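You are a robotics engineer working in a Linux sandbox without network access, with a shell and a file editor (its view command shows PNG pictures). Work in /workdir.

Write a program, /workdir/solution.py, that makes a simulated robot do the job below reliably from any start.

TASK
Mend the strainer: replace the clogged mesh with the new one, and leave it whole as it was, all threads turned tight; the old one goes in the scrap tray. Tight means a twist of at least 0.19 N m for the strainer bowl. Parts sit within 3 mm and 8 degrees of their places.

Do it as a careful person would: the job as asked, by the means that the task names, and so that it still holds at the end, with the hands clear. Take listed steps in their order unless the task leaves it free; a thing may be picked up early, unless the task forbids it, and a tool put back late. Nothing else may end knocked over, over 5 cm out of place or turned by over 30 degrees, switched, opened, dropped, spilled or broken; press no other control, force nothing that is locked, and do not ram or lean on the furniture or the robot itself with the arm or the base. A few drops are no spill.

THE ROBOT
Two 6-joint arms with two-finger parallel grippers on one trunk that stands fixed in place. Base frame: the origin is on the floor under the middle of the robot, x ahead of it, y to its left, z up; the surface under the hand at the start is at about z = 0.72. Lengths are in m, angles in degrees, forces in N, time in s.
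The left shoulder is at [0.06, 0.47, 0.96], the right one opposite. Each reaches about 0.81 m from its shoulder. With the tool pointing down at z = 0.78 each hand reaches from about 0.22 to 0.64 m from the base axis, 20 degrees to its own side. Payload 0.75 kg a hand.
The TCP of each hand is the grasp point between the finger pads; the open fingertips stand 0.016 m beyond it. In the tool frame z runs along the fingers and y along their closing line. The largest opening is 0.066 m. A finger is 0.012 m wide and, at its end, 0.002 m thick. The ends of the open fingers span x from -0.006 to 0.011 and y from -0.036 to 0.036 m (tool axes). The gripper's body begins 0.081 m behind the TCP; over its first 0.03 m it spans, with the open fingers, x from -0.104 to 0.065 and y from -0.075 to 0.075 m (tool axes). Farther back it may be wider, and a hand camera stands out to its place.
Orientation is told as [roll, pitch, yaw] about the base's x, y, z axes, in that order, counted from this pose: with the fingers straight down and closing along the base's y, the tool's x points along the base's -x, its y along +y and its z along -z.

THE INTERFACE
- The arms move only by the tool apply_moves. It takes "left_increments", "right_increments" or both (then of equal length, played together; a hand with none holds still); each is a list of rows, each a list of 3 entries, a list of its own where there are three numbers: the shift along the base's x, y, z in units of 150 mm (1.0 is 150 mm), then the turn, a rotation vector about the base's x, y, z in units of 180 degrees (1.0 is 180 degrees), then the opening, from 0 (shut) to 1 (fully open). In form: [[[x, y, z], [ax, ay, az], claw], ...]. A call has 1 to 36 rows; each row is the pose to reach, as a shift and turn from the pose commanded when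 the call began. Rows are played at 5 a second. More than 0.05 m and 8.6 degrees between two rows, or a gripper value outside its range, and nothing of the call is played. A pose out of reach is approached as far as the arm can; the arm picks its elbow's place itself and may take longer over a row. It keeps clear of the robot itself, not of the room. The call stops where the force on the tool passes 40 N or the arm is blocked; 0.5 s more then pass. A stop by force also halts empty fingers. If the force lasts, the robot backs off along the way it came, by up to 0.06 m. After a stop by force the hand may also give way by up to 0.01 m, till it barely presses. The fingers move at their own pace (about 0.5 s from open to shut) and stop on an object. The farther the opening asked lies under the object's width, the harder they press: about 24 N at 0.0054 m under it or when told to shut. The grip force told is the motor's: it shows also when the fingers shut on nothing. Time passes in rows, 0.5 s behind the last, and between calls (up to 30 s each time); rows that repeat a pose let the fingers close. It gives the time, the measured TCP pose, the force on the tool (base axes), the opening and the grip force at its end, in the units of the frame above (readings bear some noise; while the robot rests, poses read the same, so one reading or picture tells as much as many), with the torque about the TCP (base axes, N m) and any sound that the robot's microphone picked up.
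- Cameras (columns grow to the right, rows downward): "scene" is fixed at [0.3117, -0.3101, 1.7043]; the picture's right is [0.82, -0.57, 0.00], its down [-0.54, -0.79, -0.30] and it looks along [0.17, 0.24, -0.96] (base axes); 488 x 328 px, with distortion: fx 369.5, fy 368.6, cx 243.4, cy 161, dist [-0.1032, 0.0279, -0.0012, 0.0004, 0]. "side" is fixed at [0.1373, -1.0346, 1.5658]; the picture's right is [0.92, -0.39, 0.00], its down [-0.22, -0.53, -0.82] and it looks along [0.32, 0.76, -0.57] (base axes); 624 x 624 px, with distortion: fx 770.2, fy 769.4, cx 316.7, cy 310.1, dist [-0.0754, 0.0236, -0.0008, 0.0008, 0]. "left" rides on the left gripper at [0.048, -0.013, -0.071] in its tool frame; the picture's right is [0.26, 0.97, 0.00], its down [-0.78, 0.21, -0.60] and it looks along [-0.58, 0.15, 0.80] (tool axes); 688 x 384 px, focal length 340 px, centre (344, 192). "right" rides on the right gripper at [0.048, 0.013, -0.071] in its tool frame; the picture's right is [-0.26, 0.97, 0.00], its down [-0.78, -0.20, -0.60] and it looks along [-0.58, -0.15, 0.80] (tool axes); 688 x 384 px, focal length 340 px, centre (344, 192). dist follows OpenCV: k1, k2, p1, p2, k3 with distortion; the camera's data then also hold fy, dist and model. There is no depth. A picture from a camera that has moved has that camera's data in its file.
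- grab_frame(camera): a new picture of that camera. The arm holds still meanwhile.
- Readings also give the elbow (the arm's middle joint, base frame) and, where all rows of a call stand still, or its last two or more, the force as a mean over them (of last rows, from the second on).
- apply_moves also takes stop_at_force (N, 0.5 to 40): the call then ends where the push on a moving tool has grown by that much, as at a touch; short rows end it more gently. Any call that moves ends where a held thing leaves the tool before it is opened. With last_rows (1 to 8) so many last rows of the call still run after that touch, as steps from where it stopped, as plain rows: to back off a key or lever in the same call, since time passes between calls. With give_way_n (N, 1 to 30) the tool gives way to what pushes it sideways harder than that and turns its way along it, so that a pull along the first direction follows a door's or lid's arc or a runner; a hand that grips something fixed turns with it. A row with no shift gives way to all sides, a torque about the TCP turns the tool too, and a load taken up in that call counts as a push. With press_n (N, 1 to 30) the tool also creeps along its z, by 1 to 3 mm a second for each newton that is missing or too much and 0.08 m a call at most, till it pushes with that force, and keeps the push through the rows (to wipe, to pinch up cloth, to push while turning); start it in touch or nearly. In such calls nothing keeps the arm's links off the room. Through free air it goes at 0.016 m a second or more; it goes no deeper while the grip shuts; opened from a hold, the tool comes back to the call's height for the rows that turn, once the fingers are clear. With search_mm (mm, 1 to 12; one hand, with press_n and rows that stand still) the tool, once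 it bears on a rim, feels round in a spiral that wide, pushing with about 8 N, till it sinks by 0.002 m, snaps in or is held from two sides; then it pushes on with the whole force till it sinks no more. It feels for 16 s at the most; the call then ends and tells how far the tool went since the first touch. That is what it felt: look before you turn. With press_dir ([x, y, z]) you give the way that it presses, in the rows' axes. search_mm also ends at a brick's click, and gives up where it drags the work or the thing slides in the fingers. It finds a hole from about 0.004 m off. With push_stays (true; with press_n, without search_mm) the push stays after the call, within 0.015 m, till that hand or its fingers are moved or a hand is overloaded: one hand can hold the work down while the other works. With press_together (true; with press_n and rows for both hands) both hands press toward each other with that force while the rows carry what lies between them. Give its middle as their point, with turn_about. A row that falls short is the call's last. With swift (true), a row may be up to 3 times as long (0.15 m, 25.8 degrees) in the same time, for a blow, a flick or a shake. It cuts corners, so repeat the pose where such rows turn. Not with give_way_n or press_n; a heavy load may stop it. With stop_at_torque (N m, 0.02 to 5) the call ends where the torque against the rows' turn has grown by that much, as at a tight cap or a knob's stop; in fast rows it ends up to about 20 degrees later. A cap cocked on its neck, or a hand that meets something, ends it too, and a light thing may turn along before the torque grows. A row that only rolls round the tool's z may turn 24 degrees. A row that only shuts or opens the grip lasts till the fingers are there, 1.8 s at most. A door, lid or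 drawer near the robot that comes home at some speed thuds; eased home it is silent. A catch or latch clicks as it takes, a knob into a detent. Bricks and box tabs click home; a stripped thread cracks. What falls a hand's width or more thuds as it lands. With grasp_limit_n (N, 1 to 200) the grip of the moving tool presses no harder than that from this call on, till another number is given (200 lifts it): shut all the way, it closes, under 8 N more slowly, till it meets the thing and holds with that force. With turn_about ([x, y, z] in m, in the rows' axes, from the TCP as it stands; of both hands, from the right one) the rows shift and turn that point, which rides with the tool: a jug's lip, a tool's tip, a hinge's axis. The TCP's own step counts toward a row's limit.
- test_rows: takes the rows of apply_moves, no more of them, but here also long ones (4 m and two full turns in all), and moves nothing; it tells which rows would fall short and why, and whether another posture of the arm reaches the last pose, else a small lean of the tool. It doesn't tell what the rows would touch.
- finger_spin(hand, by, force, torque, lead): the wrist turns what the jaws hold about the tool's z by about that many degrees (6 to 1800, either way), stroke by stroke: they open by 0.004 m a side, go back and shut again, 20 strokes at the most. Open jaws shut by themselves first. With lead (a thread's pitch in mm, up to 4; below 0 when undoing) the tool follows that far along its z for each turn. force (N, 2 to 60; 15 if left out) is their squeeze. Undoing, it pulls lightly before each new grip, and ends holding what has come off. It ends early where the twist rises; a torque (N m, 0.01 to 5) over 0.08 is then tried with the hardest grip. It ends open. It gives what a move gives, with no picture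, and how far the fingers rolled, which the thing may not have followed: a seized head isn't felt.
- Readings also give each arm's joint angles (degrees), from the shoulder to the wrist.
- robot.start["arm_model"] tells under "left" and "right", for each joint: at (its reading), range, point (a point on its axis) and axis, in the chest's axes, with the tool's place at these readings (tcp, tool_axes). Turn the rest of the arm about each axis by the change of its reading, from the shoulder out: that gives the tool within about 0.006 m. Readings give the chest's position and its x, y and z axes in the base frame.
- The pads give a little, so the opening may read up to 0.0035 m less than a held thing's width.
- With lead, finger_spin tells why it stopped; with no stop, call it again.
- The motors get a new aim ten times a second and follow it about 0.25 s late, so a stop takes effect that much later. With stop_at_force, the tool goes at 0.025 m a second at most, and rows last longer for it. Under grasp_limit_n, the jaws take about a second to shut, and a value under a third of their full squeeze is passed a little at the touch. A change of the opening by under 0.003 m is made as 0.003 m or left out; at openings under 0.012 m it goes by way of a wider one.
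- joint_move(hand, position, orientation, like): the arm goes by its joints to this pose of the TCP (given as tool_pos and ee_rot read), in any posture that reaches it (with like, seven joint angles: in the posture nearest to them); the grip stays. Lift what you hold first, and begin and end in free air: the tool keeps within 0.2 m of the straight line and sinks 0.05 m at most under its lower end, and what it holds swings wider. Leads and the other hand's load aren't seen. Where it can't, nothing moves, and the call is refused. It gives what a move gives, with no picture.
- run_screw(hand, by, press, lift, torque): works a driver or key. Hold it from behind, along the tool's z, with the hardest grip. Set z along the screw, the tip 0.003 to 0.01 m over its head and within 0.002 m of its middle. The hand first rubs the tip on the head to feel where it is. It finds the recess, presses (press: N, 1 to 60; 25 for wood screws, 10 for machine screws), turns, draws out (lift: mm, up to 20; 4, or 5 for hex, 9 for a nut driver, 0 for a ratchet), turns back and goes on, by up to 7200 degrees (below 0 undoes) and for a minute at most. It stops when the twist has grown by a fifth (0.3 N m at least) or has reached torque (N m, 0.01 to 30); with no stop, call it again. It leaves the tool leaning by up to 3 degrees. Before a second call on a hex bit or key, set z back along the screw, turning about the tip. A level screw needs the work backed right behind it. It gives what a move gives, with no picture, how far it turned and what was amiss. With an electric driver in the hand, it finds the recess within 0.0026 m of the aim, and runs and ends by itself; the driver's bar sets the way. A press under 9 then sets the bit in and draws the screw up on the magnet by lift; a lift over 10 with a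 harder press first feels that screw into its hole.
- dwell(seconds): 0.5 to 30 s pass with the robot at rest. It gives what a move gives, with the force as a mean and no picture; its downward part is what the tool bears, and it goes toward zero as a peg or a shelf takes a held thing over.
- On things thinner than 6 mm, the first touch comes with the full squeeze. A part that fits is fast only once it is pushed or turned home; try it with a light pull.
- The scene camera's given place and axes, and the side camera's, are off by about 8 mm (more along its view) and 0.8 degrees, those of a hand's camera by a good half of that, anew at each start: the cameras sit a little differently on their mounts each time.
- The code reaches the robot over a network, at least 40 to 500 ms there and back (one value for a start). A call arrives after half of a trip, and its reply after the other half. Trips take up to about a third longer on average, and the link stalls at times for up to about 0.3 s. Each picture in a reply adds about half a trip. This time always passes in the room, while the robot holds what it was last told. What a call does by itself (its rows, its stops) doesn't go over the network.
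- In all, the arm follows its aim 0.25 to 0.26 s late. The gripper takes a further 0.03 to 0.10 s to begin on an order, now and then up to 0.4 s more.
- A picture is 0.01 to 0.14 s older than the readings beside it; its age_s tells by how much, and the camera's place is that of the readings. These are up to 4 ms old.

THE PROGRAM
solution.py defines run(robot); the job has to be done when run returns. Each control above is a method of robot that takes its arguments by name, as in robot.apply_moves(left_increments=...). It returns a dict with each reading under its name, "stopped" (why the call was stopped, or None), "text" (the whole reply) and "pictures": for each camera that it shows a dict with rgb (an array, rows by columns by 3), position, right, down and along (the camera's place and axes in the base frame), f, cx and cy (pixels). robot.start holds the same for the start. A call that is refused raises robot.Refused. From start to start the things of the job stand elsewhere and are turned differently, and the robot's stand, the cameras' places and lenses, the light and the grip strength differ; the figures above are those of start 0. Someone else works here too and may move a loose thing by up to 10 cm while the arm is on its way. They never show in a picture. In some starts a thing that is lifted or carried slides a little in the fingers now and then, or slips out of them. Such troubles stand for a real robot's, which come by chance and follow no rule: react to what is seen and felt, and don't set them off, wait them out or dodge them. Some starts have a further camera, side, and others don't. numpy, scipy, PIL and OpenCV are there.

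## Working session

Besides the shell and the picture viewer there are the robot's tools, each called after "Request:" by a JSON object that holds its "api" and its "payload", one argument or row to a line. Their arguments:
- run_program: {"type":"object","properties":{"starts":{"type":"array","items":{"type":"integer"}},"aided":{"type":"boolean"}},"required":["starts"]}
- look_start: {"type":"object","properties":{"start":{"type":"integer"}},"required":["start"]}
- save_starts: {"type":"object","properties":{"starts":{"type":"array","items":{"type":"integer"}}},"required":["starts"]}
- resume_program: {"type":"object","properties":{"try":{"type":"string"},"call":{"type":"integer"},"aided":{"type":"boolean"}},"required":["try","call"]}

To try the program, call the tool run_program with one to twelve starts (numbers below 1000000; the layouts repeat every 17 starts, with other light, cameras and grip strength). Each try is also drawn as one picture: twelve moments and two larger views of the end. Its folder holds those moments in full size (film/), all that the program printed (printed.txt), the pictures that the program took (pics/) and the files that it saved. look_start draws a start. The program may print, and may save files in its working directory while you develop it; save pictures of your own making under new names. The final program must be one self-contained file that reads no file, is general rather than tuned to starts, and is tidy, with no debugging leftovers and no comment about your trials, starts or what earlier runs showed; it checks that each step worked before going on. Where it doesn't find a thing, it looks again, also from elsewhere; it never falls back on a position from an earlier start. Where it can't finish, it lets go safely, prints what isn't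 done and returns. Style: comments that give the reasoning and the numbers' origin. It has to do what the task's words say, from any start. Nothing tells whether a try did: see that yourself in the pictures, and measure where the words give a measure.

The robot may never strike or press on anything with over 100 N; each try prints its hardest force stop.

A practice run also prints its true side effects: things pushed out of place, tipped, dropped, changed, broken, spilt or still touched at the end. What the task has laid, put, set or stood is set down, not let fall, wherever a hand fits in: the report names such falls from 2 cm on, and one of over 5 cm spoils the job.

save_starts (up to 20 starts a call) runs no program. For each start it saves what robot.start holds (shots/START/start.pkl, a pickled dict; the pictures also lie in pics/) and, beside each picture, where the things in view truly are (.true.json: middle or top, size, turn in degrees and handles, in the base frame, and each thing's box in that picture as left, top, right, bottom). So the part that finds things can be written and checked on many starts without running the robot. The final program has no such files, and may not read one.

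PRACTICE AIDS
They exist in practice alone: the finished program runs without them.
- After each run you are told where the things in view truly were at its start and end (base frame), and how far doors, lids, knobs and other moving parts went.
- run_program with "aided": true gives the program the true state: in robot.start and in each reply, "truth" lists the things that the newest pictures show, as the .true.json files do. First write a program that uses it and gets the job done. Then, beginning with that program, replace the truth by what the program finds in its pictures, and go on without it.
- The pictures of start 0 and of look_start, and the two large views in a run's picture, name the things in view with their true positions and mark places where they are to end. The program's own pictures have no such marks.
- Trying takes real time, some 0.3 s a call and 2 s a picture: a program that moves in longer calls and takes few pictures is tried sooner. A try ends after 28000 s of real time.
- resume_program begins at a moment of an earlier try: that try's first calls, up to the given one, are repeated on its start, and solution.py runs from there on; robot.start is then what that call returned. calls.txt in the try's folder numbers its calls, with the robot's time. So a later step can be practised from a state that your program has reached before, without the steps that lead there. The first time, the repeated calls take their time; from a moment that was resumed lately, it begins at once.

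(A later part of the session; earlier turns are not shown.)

Request:
{"api": "resume_program", "payload": {
  "try": "046_start335",
  "call": 117,
  "aided": true
}}

```text
start 335: the program ran to its end; ended at 312 s after 15 calls; force stops 0; side effects: strainer bowl is still touched; picture: runs/050_start335/film.png
truly, at the start (base frame, m): new mesh middle [0.516, 0.119, 0.765], turned -72.0 degrees; mesh plug middle [0.463, -0.03, 0.852], turned -90.0 degrees; strainer bowl middle [0.463, -0.03, 0.831], turned -90.0 degrees; clogged mesh middle [0.463, -0.03, 0.815], turned -90.0 degrees; scrap tray top [0.533, -0.28, 0.736], turned -90.0 degrees; strainer stand middle [0.463, -0.03, 0.765], turned -90.0 degrees; strainer kit board middle [0.503, -0.03, 0.732], turned -90.0 degrees; scrap tray middle [0.533, -0.28, 0.744], turned -90.0 degrees
truly, at the end (base frame, m): new mesh middle [0.516, 0.119, 0.765], turned -72.0 degrees; mesh plug middle [0.462, -0.029, 0.853], turned -89.0 degrees; strainer bowl middle [0.458, -0.03, 0.84], turned -88.0 degrees; clogged mesh middle [0.463, -0.029, 0.815], turned -89.0 degrees; scrap tray top [0.533, -0.28, 0.736], turned -90.0 degrees; strainer stand middle [0.463, -0.029, 0.765], turned -90.0 degrees; strainer kit board middle [0.503, -0.03, 0.732], turned -90.0 degrees; scrap tray middle [0.533, -0.28, 0.744], turned -90.0 degrees; leaflet middle [0.804, 0.026, 0.853], turned -97.0 degrees; blue thermometer middle [0.598, 0.474, 0.743], turned -90.0 degrees; red thermometer middle [0.598, 0.546, 0.743], turned -90.0 degrees; blue valve cap middle [0.583, 0.615, 0.735], turned -90.0 degrees; square parts block middle [0.629, 0.51, 0.733], turned -90.0 degrees; blue valve cap middle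 [0.583, 0.68, 0.735], turned -90.0 degrees; air vent middle [0.66, 0.474, 0.762], turned -90.0 degrees; air vent middle [0.66, 0.546, 0.762], turned -90.0 degrees
0 [0.4702, -0.0251, 0.8596] [1.4, 0.6, 0.0] [0.06, -0.05, -0.02] 0.0476 None [([0.464, -0.029, 0.837], -89.0, 0), ([0.464, -0.029, 0.765], -90.0, 0)]
turn [0.4702, -0.0253, 0.8591] [8.1, 11.9, 5.1] [-0.68, 0.19, -0.91] 0.0476 None [([0.464, -0.029, 0.837], -89.0, 0), ([0.464, -0.029, 0.765], -90.0, 0)]
turn [0.4706, -0.0256, 0.8588] [9.7, 13.1, 4.8] [-0.44, 0.23, -1.11] 0.048 None [([0.464, -0.029, 0.837], -89.0, 0), ([0.464, -0.029, 0.765], -90.0, 0)]
turn [0.4713, -0.0252, 0.858] [9.8, 11.6, 3.2] [-0.28, 0.22, -0.88] 0.0484 None [([0.464, -0.029, 0.837], -89.0, 0), ([0.464, -0.029, 0.765], -90.0, 0)]
turn [0.4725, -0.025, 0.8577] [10.3, 12.1, 2.6] [-0.21, 0.14, -0.6] 0.0488 None [([0.464, -0.029, 0.837], -89.0, 0), ([0.464, -0.029, 0.765], -90.0, 0)]
lift [0.4723, -0.025, 0.8577] [6.8, 6.3, -4.8] [-0.01, -0.21, -0.5] 0.0488 None [([0.463, -0.029, 0.837], -89.0, 0), ([0.463, -0.029, 0.765], -90.0, 0)]
lift [0.4699, -0.0246, 0.8585] [5.6, 6.1, -3.4] [0.26, -0.19, 0.09] 0.0488 None [([0.461, -0.029, 0.838], -88.0, 3), ([0.463, -0.029, 0.765], -90.0, 0)]
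lift [0.4667, -0.0252, 0.8607] [-0.7, -0.4, -6.1] [0.22, -0.14, 0.05] 0.0488 None [([0.458, -0.03, 0.84], -88.0, 6), ([0.463, -0.029, 0.765], -90.0, 0)]
```

```bash
cd /workdir; ls; ls src tools; cat tools/build.sh; cat src/b_cam.py
```

```text
old
pics
runs
shots
solution.py
src
start0
tools
view
src:
a_geom.py
b_cam.py
c_kit.py
c_parts.py
c_room.py
d_arm.py
e_job.py

tools:
__pycache__
aided1.py
build.sh
col.py
dev.py
devlog.py
ed.py
efit.py
ev.sh
exp.py
final.py
fing.py
kin.py
lags.py
last.sh
miss.py
mont.py
ov.py
pick.py
prog.py
pt.py
pv.py
summ.py
tile.py
vis.py
vw.py
wrapper.txt
x_drop.py
x_fall.py
x_hold.py
x_kit.py
x_seat.py
x_stand.py
x_twist.py
#!/bin/bash
cd /workdir
cat src/[a-y]_*.py > tools/final.py
sed 's/^\( *\)self.x, self.covariance = self.x + change/\1self.debug = pixels(self.x + change), weight\n&/' tools/final.py > tools/prog.py
# ---------------------------------------------------------------- pictures

class View:
    """A picture with its camera's pose (columns: right, down, along) and the colour of the board's wood in it."""

    def __init__(self, picture, pose=None, wood=np.float32([180, 150, 112])):
        self.picture = picture
        self.image = picture["rgb"].astype(np.float32)
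        self.focal = np.array([picture["f"], picture.get("fy", picture["f"])], float)
        self.centre = np.array([picture["cx"], picture["cy"]], float)
        self.distortion = np.array(picture.get("dist", np.zeros(5)), float)
        self.pose = self.given_pose(picture) if pose is None else pose
        self.wood = wood
        self.hidden = np.zeros(self.image.shape[:2], bool)

    @staticmethod
    def given_pose(picture):
        axes = np.array([picture["right"], picture["down"], picture["along"]], float).T
        return frame(picture["position"], Rotation.from_matrix(axes).as_matrix())

    def project(self, points, pose=None):
        """Pixels of the points; those behind the camera or far aside land outside the picture."""
        pose = self.pose if pose is None else pose
        local = (np.asarray(points, float) - pose[:3, 3]) @ pose[:3, :3]
        flat = local[..., :2] / np.maximum(local[..., 2:], 1e-3)
        if self.distortion.any():
            k1, k2, p1, p2, k3 = self.distortion
            x, y = flat[..., 0], flat[..., 1]
            r2 = np.minimum(x * x + y * y, 1.2)
            gain = 1 + r2 * (k1 + r2 * (k2 + r2 * k3))
            flat = np.stack([x * gain + 2 * p1 * x * y + p2 * (r2 + 2 * x * x),
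                             y * gain + 2 * p2 * x * y + p1 * (r2 + 2 * y * y)], -1)
        return flat * self.focal + self.centre

    def ray(self, pixels):
        flat = (np.asarray(pixels, float) - self.centre) / self.focal
        if self.distortion.any():
            flat = cv2.undistortPoints(flat.reshape(-1, 1, 2), np.eye(3), self.distortion).reshape(flat.shape)
        return unit(np.concatenate([flat, np.ones(flat.shape[:-1] + (1,))], -1) @ self.pose[:3, :3].T)

    def on_level(self, pixels, z):
        ray, eye = self.ray(pixels), self.pose[:3, 3]
        return eye + ray * (z - eye[2]) / ray[..., 2:]

    def contains(self, pixels, margin=4):
        height, width = self.image.shape[:2]
        return ((pixels > margin) & (pixels < [width - 1 - margin, height - 1 - margin])).all(-1)

    def normals(self, points, tangents, pose=None):
        """Outward normals in the picture of an outline that runs counter-clockwise as it is seen."""
        along = unit(self.project(points + 1e-4 * tangents, pose) - self.project(points, pose))
        return along[:, ::-1] * [-1, 1]

    def colours(self, rgb):
        """Logarithms of the colours, less the wood's. The 10 levels added keep the grain of dark parts down."""
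        return np.log((rgb + 10) / (self.wood + 10))

    def answers(self, judge):
        """For 16 ways that an edge may face: how well one within 2 px of each pixel suits the judge."""
        log = self.colours(cv2.GaussianBlur(self.image, (0, 0), 0.8))
        right, down = cv2.Sobel(log, -1, 1, 0), cv2.Sobel(log, -1, 0, 1)
        slope = (right ** 2 + down ** 2).sum(2) + 1e-3
        answers = []
        for turn in np.arange(16) * np.pi / 8:
            x, y = float(np.cos(turn)), float(np.sin(turn))
            inner, outer = (cv2.warpAffine(log, np.array([[1, 0, k * x], [0, 1, k * y]]), log.shape[1::-1])
                            for k in (2, -2))
            # Only an edge that faces this way within some 30 degrees counts, and all clear ones count alike.
            square = np.clip((((x * right + y * down) ** 2).sum(2) / slope - 0.6) / 0.25, 0, 1)
            answers.append(cv2.dilate(np.minimum(judge(inner, outer), 0.7) * square / 0.7, np.ones((5, 5))))
        return np.array(answers)

    def hide(self, solids, margin=4):
        """Leave out the pixels that these convex solids (each a cloud of points) cover."""
        mask = np.zeros(self.image.shape[:2], np.uint8)
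        for solid in solids:
            solid = solid[(solid - self.pose[:3, 3]) @ self.pose[:3, 2] > 0.004]
            if len(solid):
                hull = cv2.convexHull(np.clip(self.project(solid), -2e4, 2e4).round().astype(np.int32))
                cv2.fillConvexPoly(mask, hull, 1)
        self.hidden = cv2.dilate(mask, np.ones((2 * margin + 1,) * 2, np.uint8)) > 0

    def shows(self, pixels):
        at = np.clip(pixels.round(), 0, np.array(self.hidden.shape[::-1]) - 1).astype(int)
        return self.contains(pixels) & ~self.hidden[at[..., 1], at[..., 0]]


def sample(image, pixels):
    grid = pixels.reshape(len(pixels), -1, 2).astype(np.float32)
    values = cv2.remap(image, grid[..., 0], grid[..., 1], cv2.INTER_LINEAR, borderMode=cv2.BORDER_REPLICATE)
    return values.reshape(pixels.shape[:-1] + image.shape[2:])


# A judge rates from 0 to 1 whether the colours inside and outside of a line make the edge that
# it stands for. Colours are taken relative to the board's wood, so that neither exposure nor
# colour cast shows in them.

def step_judge(step):
    """For an edge that is known by the ratio of its two colours."""
    hue, size = unit(np.array(step, np.float32)), np.linalg.norm(step)

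    def judge(inner, outer):
        along = (inner - outer) @ hue
        aside = np.linalg.norm(inner - outer - along[..., None] * hue, axis=-1)
        share = np.clip(along / size, 1e-6, None)
        return np.minimum(share, share ** -1.5) * np.exp(-0.5 * (aside / (0.08 + 0.15 * np.abs(along))) ** 2)
    return judge


def colour_gap(colours, colour, spread):
    """Their squared distance from a colour (brightness, red less green, blue less green)."""
    red, green, blue = np.moveaxis(colours, -1, 0)
    return sum(((seen - middle) / size) ** 2
               for seen, middle, size in zip((green, red - green, blue - green), colour, spread))


def likeness(colours, colour, spread):
    """Nearly 1 within the colour's spread, and nearly 0 from twice as far."""
    return np.exp(-0.125 * colour_gap(colours, colour, spread) ** 2)


class Profiles:
    """How well each place along the normals, up to `reach` px either way, suits its edge."""

    def __init__(self, view, pixels, normals, judges, reach):
        self.reach = int(reach)
        span = np.arange(-self.reach - 4, self.reach + 5)
        along = np.arange(-2, 3)[:, None] * (normals[:, ::-1] * [1, -1])[:, None, None]
        line = pixels[:, None] + span[:, None] * normals[:, None]
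        self.rgb = sample(view.image, line[:, :, None] + along).mean(2)
        log = view.colours(self.rgb)
        inner = (log[:, 1:-7] + log[:, 2:-6] + log[:, 3:-5]) / 3
        outer = (log[:, 5:-3] + log[:, 6:-2] + log[:, 7:-1]) / 3
        self.steps, self.score = inner - outer, np.zeros(inner.shape[:2], np.float32)
        for judge in set(judges):
            self.score[judges == judge] = judge(inner[judges == judge], outer[judges == judge])
        self.score *= view.contains(line[:, 4:-4], 3)

    def likeliest(self, jacobian, stiffness, x):
        """The change of x that puts most edges in place, by a random search that narrows down."""
        random, pool = np.random.default_rng(0), np.zeros((1, len(x)))
        rows, slack = np.arange(len(jacobian)), self.reach / 3
        while slack > 1:
            width = 2 * int(slack / 2) + 1
            soft = cv2.blur(cv2.dilate(np.minimum(self.score, 0.7), np.ones((1, width))), (width, 1))
            spread = np.linalg.inv(stiffness + jacobian.T @ jacobian / (len(rows) * 2 * slack ** 2))
            trials = np.vstack([pool, pool[random.integers(len(pool), size=1500)]
                                + random.normal(size=(1500, len(x))) @ np.linalg.cholesky(spread).T])
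            at = np.clip(np.round(trials @ jacobian.T).astype(int) + self.reach, 0, 2 * self.reach)
            merit = soft[rows, at].mean(1) - 0.002 * (((x + trials) @ stiffness) * (x + trials)).sum(1)
            pool, slack = trials[np.argsort(-merit)[:50]], slack / 1.5
        return pool[0]

    def edges(self):
        """The offset (px) of the best edge on each normal, and its quality from 0 to 1."""
        span = np.arange(-self.reach, self.reach + 1)
        best = (self.score * np.exp(-0.5 * (span / (self.reach + 1)) ** 2)).argmax(1)
        rows, near = np.arange(len(best)), np.arange(-2, 3)
        # The fraction of a pixel comes from the centroid of the steepest part of the slope.
        slope = np.clip(-np.einsum("ntc,nc->nt", np.gradient(self.rgb, axis=1), self.steps[rows, best]), 0, None)
        peak = best + near[slope[rows[:, None], best[:, None] + 4 + near].argmax(1)]
        mass = slope[rows[:, None], peak[:, None] + 4 + near]
        mass = np.clip(mass - 0.35 * mass[:, 2:3], 0, None) + 1e-9
        return peak - self.reach + mass @ near / mass.sum(1), self.score[rows, best]


class EdgeFit:
    """Fits the parameters x of a model to a picture's edges, under a Gaussian prior about 0.

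    model(x) gives the edges that can be seen at x: a function from the parameters to their
    pixels, their outward normals and their judges. They are sought 3.5 times as far as the
    prior leaves them in doubt, and count as good to `grain` pixels. `good` tells which
    of them were found in the end.
    """

    def __init__(self, view, model, prior, grain=1.0):
        prior = np.diag(np.square(prior)) if np.ndim(prior) == 1 else prior
        stiffness = np.linalg.inv(prior)
        self.x, self.covariance, reach, rounds = np.zeros(len(prior)), prior, None, 3
        while rounds:
            pixels, normals, judges = model(self.x)
            self.normals, self.judges, self.good = normals, judges, np.zeros(len(judges), bool)
            if len(judges) < 8:
                return
            jacobian = slopes(lambda y: (pixels(y) * normals).sum(1) / grain, self.x)
            if reach is None:
                reach = min(120, 3.5 * np.sqrt(np.percentile(((jacobian @ prior) * jacobian).sum(1), 90)))
            profiles = Profiles(view, pixels(self.x), grain * normals, judges, max(reach, 3))
            if reach > 4:
                self.x, reach = self.x + profiles.likeliest(jacobian, stiffness, self.x), reach / 4
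                continue
            offset, quality = profiles.edges()
            trust, change = np.clip((quality - 0.15) / 0.35, 0, 1), np.zeros(len(prior))
            # Least squares, in which edges that lie far off the rest count less and less.
            for scale in (3, 2, 1.5, 1, 1):
                weight = trust / (1 + ((jacobian @ change - offset) / scale) ** 2) ** 2
                information = jacobian.T @ (jacobian * weight[:, None]) + stiffness
                change = np.linalg.solve(information, jacobian.T @ (weight * offset) - stiffness @ self.x)
            self.x, self.covariance = self.x + change, np.linalg.inv(information)
            self.good, rounds = weight > 0.25, rounds - 1
```

```bash
cd /workdir; cat src/e_job.py
```

```text
# ---------------------------------------------------------------- the job

PAD = np.array([0.003, 0.0, 0.008])     # the middle of the finger pads, in the tool frame
# Rolled nearly half round, the hand carries its camera on the far side, so that the camera
# looks down on the work even where the fingers lean forward to gain reach.
FLIPPED = 160
ROLLS = (FLIPPED, -FLIPPED, 130, -130, 100, -100, 65, -65, 30, -30, 0)
LEANS = range(0, -49, -6)
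CRUISE_Z = BOARD_Z + BOWL.height + 0.04  # at this height the hand clears a bowl that stands anywhere
SEEN, SURELY_SEEN = 0.35, 0.55          # a fit's merit where a part is expected, and anywhere else
# The thread has three turns, and may catch up to a turn late. Over its last 28 degrees the twist
# grows to 0.3 N m; then the bowl is home, and each further degree would add 0.15 N m.
FREE_TURN, UNDO_TURN, LONGEST_TURN = 1040, 1300, 1560
TIGHT_TWIST, HOME_TWIST = 0.19, 0.38    # what the task asks for, and what only a bowl that is home gives


class Mishap(Exception):
    """Something did not go as planned, and the step has to begin afresh."""


class TwistGauge:
    """Judges the twists read while the bowl is closed step by step."""

    def __init__(self):
        self.readings, self.rising, self.tight = [], False, False

    def note(self, reading):
        self.readings.append(reading)
        # What the wrist reads while the thread runs free is its own friction.
        twists = np.array(self.readings) - np.clip(np.percentile(self.readings, 25), 0.03, 0.15)
        self.rising = twists[-3:].max() > 0.14
        # A reading wavers by 0.05 N m, so that one over the mark proves nothing. Either the bowl is
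        # felt to be home, or, as weak jaws slide before that, it has kept over the mark for 16 degrees.
        self.tight = twists[-1] > HOME_TWIST or (twists[-12:] > TIGHT_TWIST).sum() >= 8


def tilt_of(pose):
    return angle_between(pose[:3, 2], UP)


def grip_pose(height, lean):
    """The tool in a part's frame, with the pads at this height on its axis."""
    return frame(UP * height, tool_axes(0, lean)) @ frame(-PAD)


class Job:
    def __init__(self, robot):
        self.robot, self.bench = robot, Bench()
        self.arms = [Arm(robot, "right"), Arm(robot, "left")]
        self.arm = None                 # the arm at work; the other one rests at the side
        self.part = self.held = None    # the part in the hand, and its pose in the tool frame
        self.first_held = None          # that pose when it was taken
        self.width = 0.0                # what the opening reads while that part is held
        self.last_seen = np.zeros(3)    # where it was taken, or where it slipped out
        self.turned = 0                 # degrees by which the bowl has been turned in this go

    # ---- getting about

    def load(self):
        """The part in the hand, as solids in the tool frame."""
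        return [apply(self.held, self.part.cloud)] if self.part else []

    def in_hand(self):
        """The fingers and what they hold, as solids in the kit frame."""
        return self.arm.fingers() + [apply(self.arm.pose, solid) for solid in self.load()]

    def check(self, reply):
        if self.part and self.arm.opening < self.width - 0.004:
            raise Mishap(f"the {self.part.name} slipped out of the fingers")
        if reply["stopped"]:
            raise Mishap(reply["stopped"])

    def travel(self, end):
        """Take the empty hand over everything to the end pose."""
        arm = self.arm
        headroom = self.bench.headroom(hand_solids(FULL_OPENING), 0.025)
        # It also keeps to the cruising height, as things may have been moved unseen.
        path = arm.route(end, lambda pose: max(headroom(pose), CRUISE_Z - pose[2, 3]))
        if path[0][2, 3] > arm.pose[2, 3] + 0.005:
            self.check(arm.move(path[0], pace=0.012))
        if arm.astray:
            arm.wake()
        self.check(arm.move(*path[1:], end))

    def rest(self):
        if self.arm:
            arm = self.arm
            spot = arm.shoulder + arm.into_kit[:3, :3] @ [0.25, 0.03 * arm.side, 0.03]
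            self.travel(frame(spot, tool_axes(arm.heading(spot) + FLIPPED * arm.side)))
        self.arm = None

    def use(self, arm):
        if arm is not self.arm:
            self.rest()
            self.arm = arm
            arm.tell_stand(self.bench.stand, 0.001)

    def nearest_arms(self, point):
        return sorted(self.arms, key=lambda arm: np.linalg.norm(arm.shoulder - point))

    # ---- seeing

    def look(self):
        """A picture from the hand at work, by which its pose and the stand's are corrected."""
        arm, bench = self.arm, self.bench
        view = arm.look(bench.solids() + self.in_hand())
        if view.fit.at_odds and arm.last_look is not None:
            # The stand may have been moved. Its plate is sought by colour, and must prove itself by its edges.
            before = arm.errors.copy(), arm.covariance.copy()
            view.hide(self.in_hand())
            bench.move_stand(match_level([view], np.r_[BOARD[:2], PLATE_Z], (0.09, 0.15), np.radians(range(-40, 41, 4)),
                                         [(PLATE, SLATE, 1), (PLATE, WOOD, -1)])[0])
            arm.tell_stand(bench.stand, 0.006)
            view = arm.look(bench.solids() + self.in_hand())
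            if not view.fit.shows_stand:
                arm.errors, arm.covariance = before
                view.fit.at_odds, view.pose = True, arm.pose @ arm.mount
        bench.move_stand(level_pose(*arm.errors[STAND]))
        return view

    def look_at_strainer(self):
        """A look before going down on the strainer, which must stand where it was aimed for."""
        aimed, view = self.bench.axis(0), self.look()
        if view.fit.at_odds or np.linalg.norm(self.bench.axis(0) - aimed) > 0.01:
            raise Mishap("the strainer is not where it was")
        return view

    def survey(self, spot, arm=None, distance=0.28, slant=0):
        """Look down on a spot through the gap between the fingers, from `slant` degrees to the right."""
        self.use(arm or self.nearest_arms(spot)[0])
        arm = self.arm
        heading = arm.heading(spot)
        sideways = rotation(np.radians(slant) * rotation(UP * np.radians(heading))[:, 0])
        for lean, roll in product((-30, -15, 0), (FLIPPED, 145, 130)):
            axes = sideways @ tool_axes(heading + roll * arm.side, lean)
            eye = spot - distance * axes @ unit(np.array([-0.38, 0, 1]))
            pose = arm.drawn_in(frame(eye, axes) @ frame(-arm.mount[:3, 3]))
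            if arm.reaches(pose):
                break
        self.travel(pose)
        view = self.look()
        if view.fit.sound:
            self.bench.note_bare_wood(view)
        return view

    def surveys(self, near):
        """Views of a place, and then of all the table, the nearer places first."""
        yield self.survey(np.r_[near[:2], BOARD_Z])
        spots = [np.array([x, y, BOARD_Z]) for x in (-0.07, 0.04, 0.15) for y in (-0.42, -0.27, -0.12, 0.12, 0.27, 0.4)]
        for spot in sorted(spots, key=lambda spot: np.linalg.norm(spot - near) + 0.2 * (spot[1] * near[1] < 0)):
            yield self.survey(spot)

    def find_kit(self):
        """Place the kit frame from the fixed cameras, and set each arm's errors by a first look."""
        for self.arm in self.arms:
            self.arm.wake()
            spot = self.arm.shoulder + [0.25, 0.03 * self.arm.side, 0.03]
            self.check(self.arm.move(*self.arm.route(frame(spot, tool_axes(FLIPPED * self.arm.side)), lambda pose: 0)))
        self.arm = None
        # The arms hide one part of the table where they stood, and another now: both pictures count.
        pictures = [reply["pictures"][camera] for camera in ("scene", "side") if camera in self.robot.start["pictures"]
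                    for reply in (self.robot.start, self.robot.grab_frame(camera=camera))]
        kit = kit_pose(pictures)
        for arm in self.arms:
            arm.place_kit(kit)
        for arm in self.nearest_arms(np.zeros(3))[::-1]:
            for x in (0.03, -0.03, 0.09, 0.0):
                view = self.survey(np.array([x, 0.12 * arm.side, BOARD_Z]), arm, 0.32)
                if view.fit.shows_stand:
                    break
                # What the hand saw instead helps to place the kit better.
                pictures.append(view.picture)
                kit = kit_pose(pictures)
                for other in self.arms:
                    if other is arm or other.last_look is None:
                        other.place_kit(kit)
            else:
                raise Trouble(f"the {arm.name} camera does not make out the strainer's stand")
            for x in (0.1, -0.02):
                view = self.survey(np.array([x, 0.2 * arm.side, BOARD_Z]), arm)
                if self.bench.tray is None:
                    self.see_tray(view)
                if NEW_MESH not in self.bench.poses:
                    self.search(NEW_MESH, view)
        # Nothing is taken apart before the new mesh and the place for the old one are known.
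        if self.bench.tray is None:
            self.find_tray()
        if NEW_MESH not in self.bench.poses:
            self.find(NEW_MESH)

    def see_tray(self, view):
        """Look for the red tray: within 0.12 m of where it was, or else anywhere on the board."""
        old = self.bench.tray
        middle, half = (np.r_[BOARD[:2], 0], BOARD[2:]) if old is None else (old[:3, 3], (0.12, 0.12))
        view.hide(self.in_hand())
        tray, area = match_level([view], middle + UP * 0.75, half, np.radians(np.arange(-90, 90, 6)),
                                 [(TRAY, RED, 1), (TRAY, WOOD, -1)])
        # An eighth of the tray must show; the old mesh alone is smaller than that.
        if area > 0.002:
            self.bench.tray = tray
        return area > 0.002

    def find_tray(self):
        near = self.bench.stand if self.bench.tray is None else self.bench.tray
        if not any(map(self.see_tray, self.surveys(near[:3, 3]))):
            raise Trouble("the scrap tray is nowhere to be seen")

    def track(self, part, view):
        """Whether the part is where it was thought to be; its pose is bettered if so."""
        pose, seated = self.bench.poses[part], self.bench.on_strainer(part)
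        fit = part.track(view, pose, (0.002, 0.004, 0.15) if seated else (0.005, 0.002, 0.15), NECK_Z * seated)
        if fit.merit > SEEN:
            self.bench.note(part, fit.pose, view)
        return fit.merit > SEEN

    def sightings(self, part, view, rests):
        """Fits of the part in one of these rests anywhere in the view, off the strainer."""
        bench, hidden = self.bench, view.hidden
        view.hide(self.in_hand() + bench.decoys(view.pose[:3, 3]) + bench.solids(part)
                  + [cylinder(0.017, NECK_Z, 0.865) + bench.axis(0)])
        fits, view.hidden = part.search(view, bench.ground, rests), hidden
        # A standing part's round top is harder to mistake than the straight sides of a lying one.
        return [fit for fit in fits if within(TABLE, np.eye(4), part.middle(fit.pose))
                and fit.merit > SURELY_SEEN - 0.1 * (tilt_of(fit.pose) < 25)]

    def neighbours(self, spot, but=None):
        """The parts on the board that a move of 0.1 m could bring under a hand at this spot."""
        return [part for part, pose in self.bench.poses.items() if part is not but
                and across(pose[:3, 3] - spot) < 0.2 and self.bench.ground(pose[:3, 3]) == BOARD_Z]

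    def watch(self, parts, view):
        """Whether one of these parts is seen to stand in a new place, which is then noted."""
        moved = False
        for part in parts:
            old = self.bench.poses[part]
            if part.track(view, old, (0.002, 0.002, 0.15)).merit < SURELY_SEEN:
                for fit in self.sightings(part, view, part.rests[:1])[:1]:
                    if 0.01 < across(fit.pose[:3, 3] - old[:3, 3]) < 0.12:
                        self.bench.poses[part], moved = fit.pose, True
        return moved

    def search(self, part, view):
        """Whether the part stands or lies anywhere in the view, off the strainer."""
        bench, eye = self.bench, view.pose[:3, 3]
        fits = self.sightings(part, view, part.rests)
        if not fits:
            return False
        # One outline can suit several poses, or be chance: a view from another side decides.
        spot = part.middle(fits[0].pose)
        left = np.sign(np.cross(spot - self.nearest_arms(spot)[0].shoulder, eye - spot)[2])
        for slant in (15 * left, -15 * left):
            view = self.survey(spot, slant=slant)
            best = max((part.track(view, fit.pose, (0.002, 0.002, 0.04)) for fit in fits), key=lambda fit: fit.merit)
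            if best.merit > SEEN:
                bench.note(part, part.right_way_round(view, best.pose), view)
                return True
        return False

    def find(self, part):
        """Look for a part on the strainer, where it was, and all over the table."""
        bench, known = self.bench, part in self.bench.poses
        if self.may_sit(part) and (not known or bench.on_strainer(part)):
            for slant in (0, 15):
                view = self.survey(bench.axis(part.seat + 0.7 * part.height), distance=0.18, slant=slant)
                if known and self.track(part, view):
                    return
                # It may have fallen back into its seat, and sit there askew.
                fit = part.track(view, frame(bench.axis(part.seat + 0.003)), (0.002, 0.005, 3), NECK_Z)
                if fit.merit > SURELY_SEEN:
                    bench.poses[part] = fit.pose
                    return
        for view in self.surveys(part.middle(bench.poses[part]) if known else self.last_seen):
            if known and self.track(part, view) or self.search(part, view):
                return
        raise Trouble(f"the {part.name} is nowhere to be seen")

    def may_sit(self, part):
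        """Whether the strainer is in a state to have this part on top."""
        others = [other for other in self.bench.poses if other is not part and self.bench.on_strainer(other)]
        return len(others) == {PLUG: 1, BOWL: 2}.get(part, 0)

    def feel(self, view):
        """Measure how the part lies in the fingers."""
        part, pose = self.part, self.arm.pose
        before, pad = pose @ self.held, apply(pose, PAD)
        floor = NECK_Z * (self.bench.off_axis(before) < 0.015)
        down = -unit(UP - pose[2, 1] * pose[:3, 1])
        ways = np.array([down, np.cross(pose[:3, 1], down), pose[:3, 1]])

        def fit_near(slide, turn, spread):
            # The flat pads let it slide down, along them and turn about their closing line; the
            # other ways are only the camera's own error.
            def placed(x):
                slid = shifted(before, slide * down + x[:3] @ ways)
                return turned(slid, (turn + x[3]) * ways[2] + x[4] * ways[1], pad)
< truncated lines 296-480 >
...min() < 0.02:
                return goal
        raise Mishap(f"the place for the {part.name} keeps changing")

    def let_go(self, goal):
        """Open, go up, and see whether the part stays at the goal."""
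        arm, part = self.arm, self.part
        self.check(arm.set_claw(1.0))
        self.bench.poses[part], self.part = goal, None
        self.check(arm.move(self.above(part, arm.pose), pace=0.008))
        if not self.track(part, self.look()):
            raise Mishap(f"the {part.name} did not stay as it was put")

    def set_down(self, spots, tilt=0, in_tray=False):
        if not in_tray and self.neighbours(spots(self.arm)[0]) and self.arm.pose[2, 3] > CRUISE_Z:
            # Before going down between the other parts, see that they are where they were.
            self.bring(spots, tilt, lowest=min(self.arm.pose[2, 3], CRUISE_Z + 0.02))
        goal = self.bring(spots, tilt, in_tray)
        tool = goal @ np.linalg.inv(self.held)
        self.check(self.arm.move(shifted(tool, 0.006 * UP), pace=0.006))
        # The soft arm takes up 3 mm too much without harm, and the height is known to that.
        self.check(self.arm.move(shifted(tool, -0.003 * UP), pace=0.003, free=False))
        if 0 < abs(tilt) < 50:
            # Let go at such a slant, it tips onto its foot.
            goal = self.part.resting(np.r_[goal[:2, 3], self.bench.ground(goal[:3, 3])], 0, 0)
        self.let_go(goal)

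    def check_grip(self):
        """A part that has slid or turned far in the fingers is better set down and taken anew."""
        moved = np.linalg.inv(self.first_held) @ self.held
        pad = apply(np.linalg.inv(self.held), PAD)
        if np.linalg.norm(apply(moved, pad) - pad) > 0.012 or tilt_of(moved) > 12:
            raise Mishap(f"the {self.part.name} has slid in the fingers")

    def level_over_seat(self):
        """The height of the held part's foot, once it is found to be upright on the strainer's axis."""
        pose = self.arm.pose @ self.held
        if self.bench.off_axis(pose) > 0.009 or tilt_of(pose) > 12:
            raise Mishap(f"the {self.part.name} hangs askew over the strainer")
        return pose[2, 3]

    def insert(self):
        """Put the part in the hand into its seat. It has 2 to 3 mm of play at the rim."""
        arm, part = self.arm, self.part
        # Hanging lower than thought it would hit the strainer, so it halts just clear of that.
        for short in (part.radius + 0.03, 0):
            self.check_grip()
            axes = self.bring(self.seating(part), 0, short=short)[:3, :3]

        def tool(z, aside=0):
            return frame(self.bench.axis(z) + aside, axes) @ np.linalg.inv(self.held)

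        self.check(arm.settle(tool(self.level_over_seat())))
        for aside in np.vstack([np.zeros((2, 3)), ring(0.002, 0, 5)]):
            self.check(arm.move(tool(part.rim + 0.005, aside), pace=0.006))
            self.feel(self.look_at_strainer())
            self.level_over_seat()
            self.check(arm.settle(tool(part.rim + 0.003, aside)))
            # Friction may leave the hand 0.008 m short; on the rim, the soft arm presses with 4 N.
            self.check(arm.move(tool(part.rim - 0.015, aside), pace=0.002, free=False))
            self.feel(self.look())
            # The bowl stands round the mesh even on the rim, so that it may be let go there too.
            if self.level_over_seat() < part.rim + (0.006 if part is BOWL else -0.003):
                self.check(arm.move(tool(part.seat - 0.002, aside), pace=0.003, free=False))
                return self.let_go(frame(self.bench.axis(part.seat), axes))
            arm.doubt_kit(0.0005, 0)
        raise Mishap(f"the {part.name} does not go in")

    def seating(self, part):
        return lambda arm: [self.bench.axis(part.seat)]

    def parking(self, part, near, shun=None):
        return lambda arm: self.bench.free_spots(part, near, arm.shoulder, shun)

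    def recover(self):
        """After a mishap: set down what is held, open the hand and raise it."""
        arm, part = self.arm, self.part
        if part and arm.opening >= self.width - 0.004:
            pose = arm.pose @ self.held
            if np.linalg.norm(pose[:3, 3] - self.last_seen) > 0.008:
                lies = tilt_of(pose) > 50
                try:
                    return self.set_down(self.parking(part, pose[:3, 3]), 90 * lies)
                except (Mishap, Trouble):
                    if self.part:
                        # No good place is within reach, so it goes down on whatever is under it.
                        drop = self.bench.headroom(hand_solids(self.width) + self.load(), 0)(arm.pose)
                        arm.move(shifted(arm.pose, UP * min(drop, 0)), pace=0.006, free=False)
            else:
                self.bench.poses[part] = pose
        if self.part:
            self.last_seen, self.part = arm.pose[:3, 3], None
        arm.set_claw(1.0)
        arm.move(arm.drawn_in(shifted(arm.pose, 0.04 * UP)), pace=0.01, free=False)
        arm.doubt_kit(0.003, 0.001)

    def carry(self, part, spots, put, done):
        """Take a part to one of spots(arm) and put() it there, till done() holds for what is seen."""
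        sure, failed = self.bench.on_strainer(part), []
        for _ in range(10):
            try:
                if not sure:
                    self.find(part)
                if done():
                    return
                pose = self.bench.poses[part]
                lies = tilt_of(pose) >= 25
                direct = not lies and self.plan(part, spots, failed)
                # What lies, or cannot go straight to its place, is first stood up on the board.
                places = self.parking(part, pose[:3, 3] if lies else self.bench.axis(0))
                way = direct or self.plan(part, places, failed)
                if not way:
                    self.make_room(part)
                    continue
                arm, grip, opening, tilt = way
                failed.append(self.bench.poses[part] @ grip)
                self.use(arm)
                self.take(part, grip, opening)
                put() if direct else self.set_down(places, tilt)
                failed.pop()
                sure = True
            except Mishap as mishap:
                print(f"Trying again: {mishap}.")
                self.recover()
                sure = False
        raise Trouble(f"the {part.name} could not be put in its place")

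    def make_room(self, part):
        """Move away the nearest loose part that may keep the hand from this one."""
        poses, spot = self.bench.poses, part.middle(self.bench.poses[part])

        def distance(other):
            return across(other.middle(poses[other]) - spot)

        others = [other for other in (BOWL, NEW_MESH) if other is not part and other in poses
                  and not self.bench.on_strainer(other) and distance(other) < 0.14]
        if not others:
            raise Trouble(f"no hand gets at the {part.name} where it is")
        other = min(others, key=distance)
        spots = self.parking(other, poses[other][:3, 3], shun=spot)
        self.carry(other, spots, lambda: self.set_down(spots),
                   lambda: distance(other) > 0.14 and tilt_of(poses[other]) < 25)

    def park(self, part):
        """Stand a part on the board, by the strainer and on the side of the arm that reaches it best."""
        side = np.sign(self.nearest_arms(np.zeros(3))[0].shoulder[1])
        spots = self.parking(part, self.bench.axis(0) + [0, 0.05 * side, 0])
        self.carry(part, spots, lambda: self.set_down(spots),
                   lambda: not self.bench.on_strainer(part) and tilt_of(self.bench.poses[part]) < 25)

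    def scrap(self, part):
        def spots(_):
            return self.bench.tray[:3, 3] + np.vstack([TRAY_Z * UP, ring(0.015, TRAY_Z, 4)])

        self.find_tray()
        self.carry(part, spots, lambda: self.set_down(spots, in_tray=True),
                   lambda: within(TRAY, self.bench.tray, part.middle(self.bench.poses[part]), -0.012))

    def seat(self, part):
        def done():
            pose = self.bench.poses[part]
            off = pose[:3, 3] - self.bench.axis(part.seat)
            # The task allows 3 mm and 8 degrees; the seat itself centres the part once it is down.
            return tilt_of(pose) < 8 and across(off) < 0.004 and abs(off[2]) < 0.003

        self.carry(part, self.seating(part), self.insert, done)

    # ---- the thread

    def strokes(self):
        """The arm, grip and swing to either side with which the bowl is turned.

        Where upright fingers do not reach, they lean, and the hand goes round on a cone.
        """
        for lean in (0, 8, 12, 16, 20, 25, 30):
            for arm in self.nearest_arms(self.bench.axis(NECK_Z)):
                grip, foot = grip_pose(BOWL.holds[0][0], lean), self.bench.axis(BOWL.seat)
                for swing in range(150, 59, -10):
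                    ends = np.radians(arm.heading(foot) + np.array([swing, -swing]))
                    if all(arm.reaches(frame(foot, rotation(UP * end)) @ grip) for end in ends):
                        return arm, grip, swing
        raise Trouble("no hand reaches the bowl to turn it")

    def swing(self, pose, angle, climb=0.0, **options):
        """Carry the hand from this pose round the strainer's axis; returns the pose aimed at."""
        shares = np.linspace(0, 1, int(abs(angle) / 7.5) + 2)[1:]
        path = [shifted(turned(pose, UP * np.radians(angle * share), self.bench.axis(0)), UP * climb * share)
                for share in shares]
        self.arm.follow(path, free=self.arm.claw > 0, **options)
        return path[-1]

    def twist_felt(self):
        """The twist against closing, as the mean of two readings."""
        replies = self.arm.reply, self.robot.dwell(seconds=0.5)
        return -np.mean([reply[self.arm.name + "_moment"] for reply in replies], 0) @ self.arm.pose[:3, 2]

    def turn_bowl(self, way, fast):
        """Undo the bowl (way 1) or close it (-1), stroke by stroke; returns whether it came tight.

        If `fast`, the bowl is taken to be at the start of its thread and the free turns go in whole strokes.
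        """
        arm, grip, swing = self.strokes()
        self.use(arm)
        self.width, heading = BOWL.holds[0][1], arm.heading(self.bench.axis(0))

        def level():
            begun = BOWL_TIGHT_Z if way > 0 else BOWL.seat
            return np.clip(begun + way * PITCH * self.turned / 360, BOWL_TIGHT_Z, BOWL.seat)

        def tool(roll):
            return frame(self.bench.axis(level()), rotation(UP * np.radians(heading + roll))) @ grip

        self.travel(self.above(BOWL, tool(0)))
        self.look_at_strainer()
        self.check(arm.move(self.above(BOWL, tool(0)), tool(0), pace=0.008))
        roll, gauge = 0, TwistGauge()
        while not gauge.tight and self.turned < (UNDO_TURN if way > 0 else LONGEST_TURN):
            self.swing(tool(roll), -way * swing - roll)
            self.check(arm.reply)
            roll = -way * swing
            self.look()
            self.check(arm.settle(tool(roll)))
            self.shut(BOWL)
            pose = arm.pose
            while way * roll < swing and not gauge.tight:
                # Near the end of the thread it goes in steps of 5 degrees, and of 2 once the twist rises.
                step = 2 if gauge.rising else max(5, fast * (FREE_TURN - self.turned))
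                angle, z = min(swing - way * roll, 2 * swing if way > 0 else step), level()
                roll, self.turned = roll + way * angle, self.turned + angle
                guard = {"stop_at_torque": 0.4} if way < 0 and angle > 5 else {}
                pose = self.swing(pose, way * angle, level() - z, **guard)
                if arm.reply["stopped"] or arm.opening < self.width - 0.003:
                    self.turned -= angle
                    raise Mishap(arm.reply["stopped"] or "the bowl slipped in the fingers")
                if way < 0:
                    gauge.note(self.twist_felt())
            self.check(arm.set_claw(1.0))
            arm.doubt_kit(0.001, 0.0003)
            self.look()
        self.swing(tool(roll), -roll)
        self.bench.poses[BOWL] = frame(self.bench.axis(level()))
        self.check(arm.move(self.above(BOWL, tool(0)), pace=0.01))
        return gauge.tight

    def work_thread(self, way):
        """Turn the bowl all the way; returns whether it came tight, and whether it is seen to be down."""
        self.turned = 0
        for attempt in range(5):
            try:
                tight = self.turn_bowl(way, fast=attempt == 0)
                if not self.track(BOWL, self.look()):
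                    self.find(BOWL)
                down = self.bench.poses[BOWL][2, 3] < (BOWL_TIGHT_Z + BOWL.seat) / 2
                return tight, down and self.bench.on_strainer(BOWL)
            except Mishap as mishap:
                print(f"Trying again: {mishap}.")
                self.recover()
                self.find(BOWL)
                if not self.bench.on_strainer(BOWL):
                    return False, False
        raise Trouble("the bowl cannot be turned")

    def unscrew(self):
        if all(self.work_thread(1)[1] for _ in range(3)):
            raise Trouble("the bowl's thread does not come undone")

    def close(self):
        """Put the bowl on and screw it down; if its thread does not take, begin anew."""
        for _ in range(3):
            self.seat(BOWL)
            if all(self.work_thread(-1)):
                return
            print("Trying again: the bowl did not come down tight.")
            if self.bench.on_strainer(BOWL):
                self.unscrew()
                self.park(BOWL)
        raise Trouble("the bowl's thread does not come tight")


def run(robot):
    job = Job(robot)
    steps = [("find the kit", job.find_kit),
             ("unscrew the bowl", job.unscrew),
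             ("take the bowl off", lambda: job.park(BOWL)),
             ("take the plug off", lambda: job.park(PLUG)),
             ("put the clogged mesh in the scrap tray", lambda: job.scrap(OLD_MESH)),
             ("put the new mesh in", lambda: job.seat(NEW_MESH)),
             ("put the plug back", lambda: job.seat(PLUG)),
             ("screw the bowl back on tight", job.close),
             ("see that the clogged mesh is still in the tray", lambda: job.scrap(OLD_MESH)),
             ("draw the hand back", job.rest)]
    failures = (Trouble, Mishap, robot.Refused)
    try:
        while steps:
            steps[0][1]()
            steps.pop(0)
        print("The strainer is mended.")
    except failures as failure:
        print(f"Giving up: {failure}. Not done: {'; '.join(name for name, _ in steps)}.")
        for step in (job.recover, job.rest) if job.arm else ():
            try:
                step()
            except failures as failure:
                print(f"The hand could not be drawn back: {failure}.")
```

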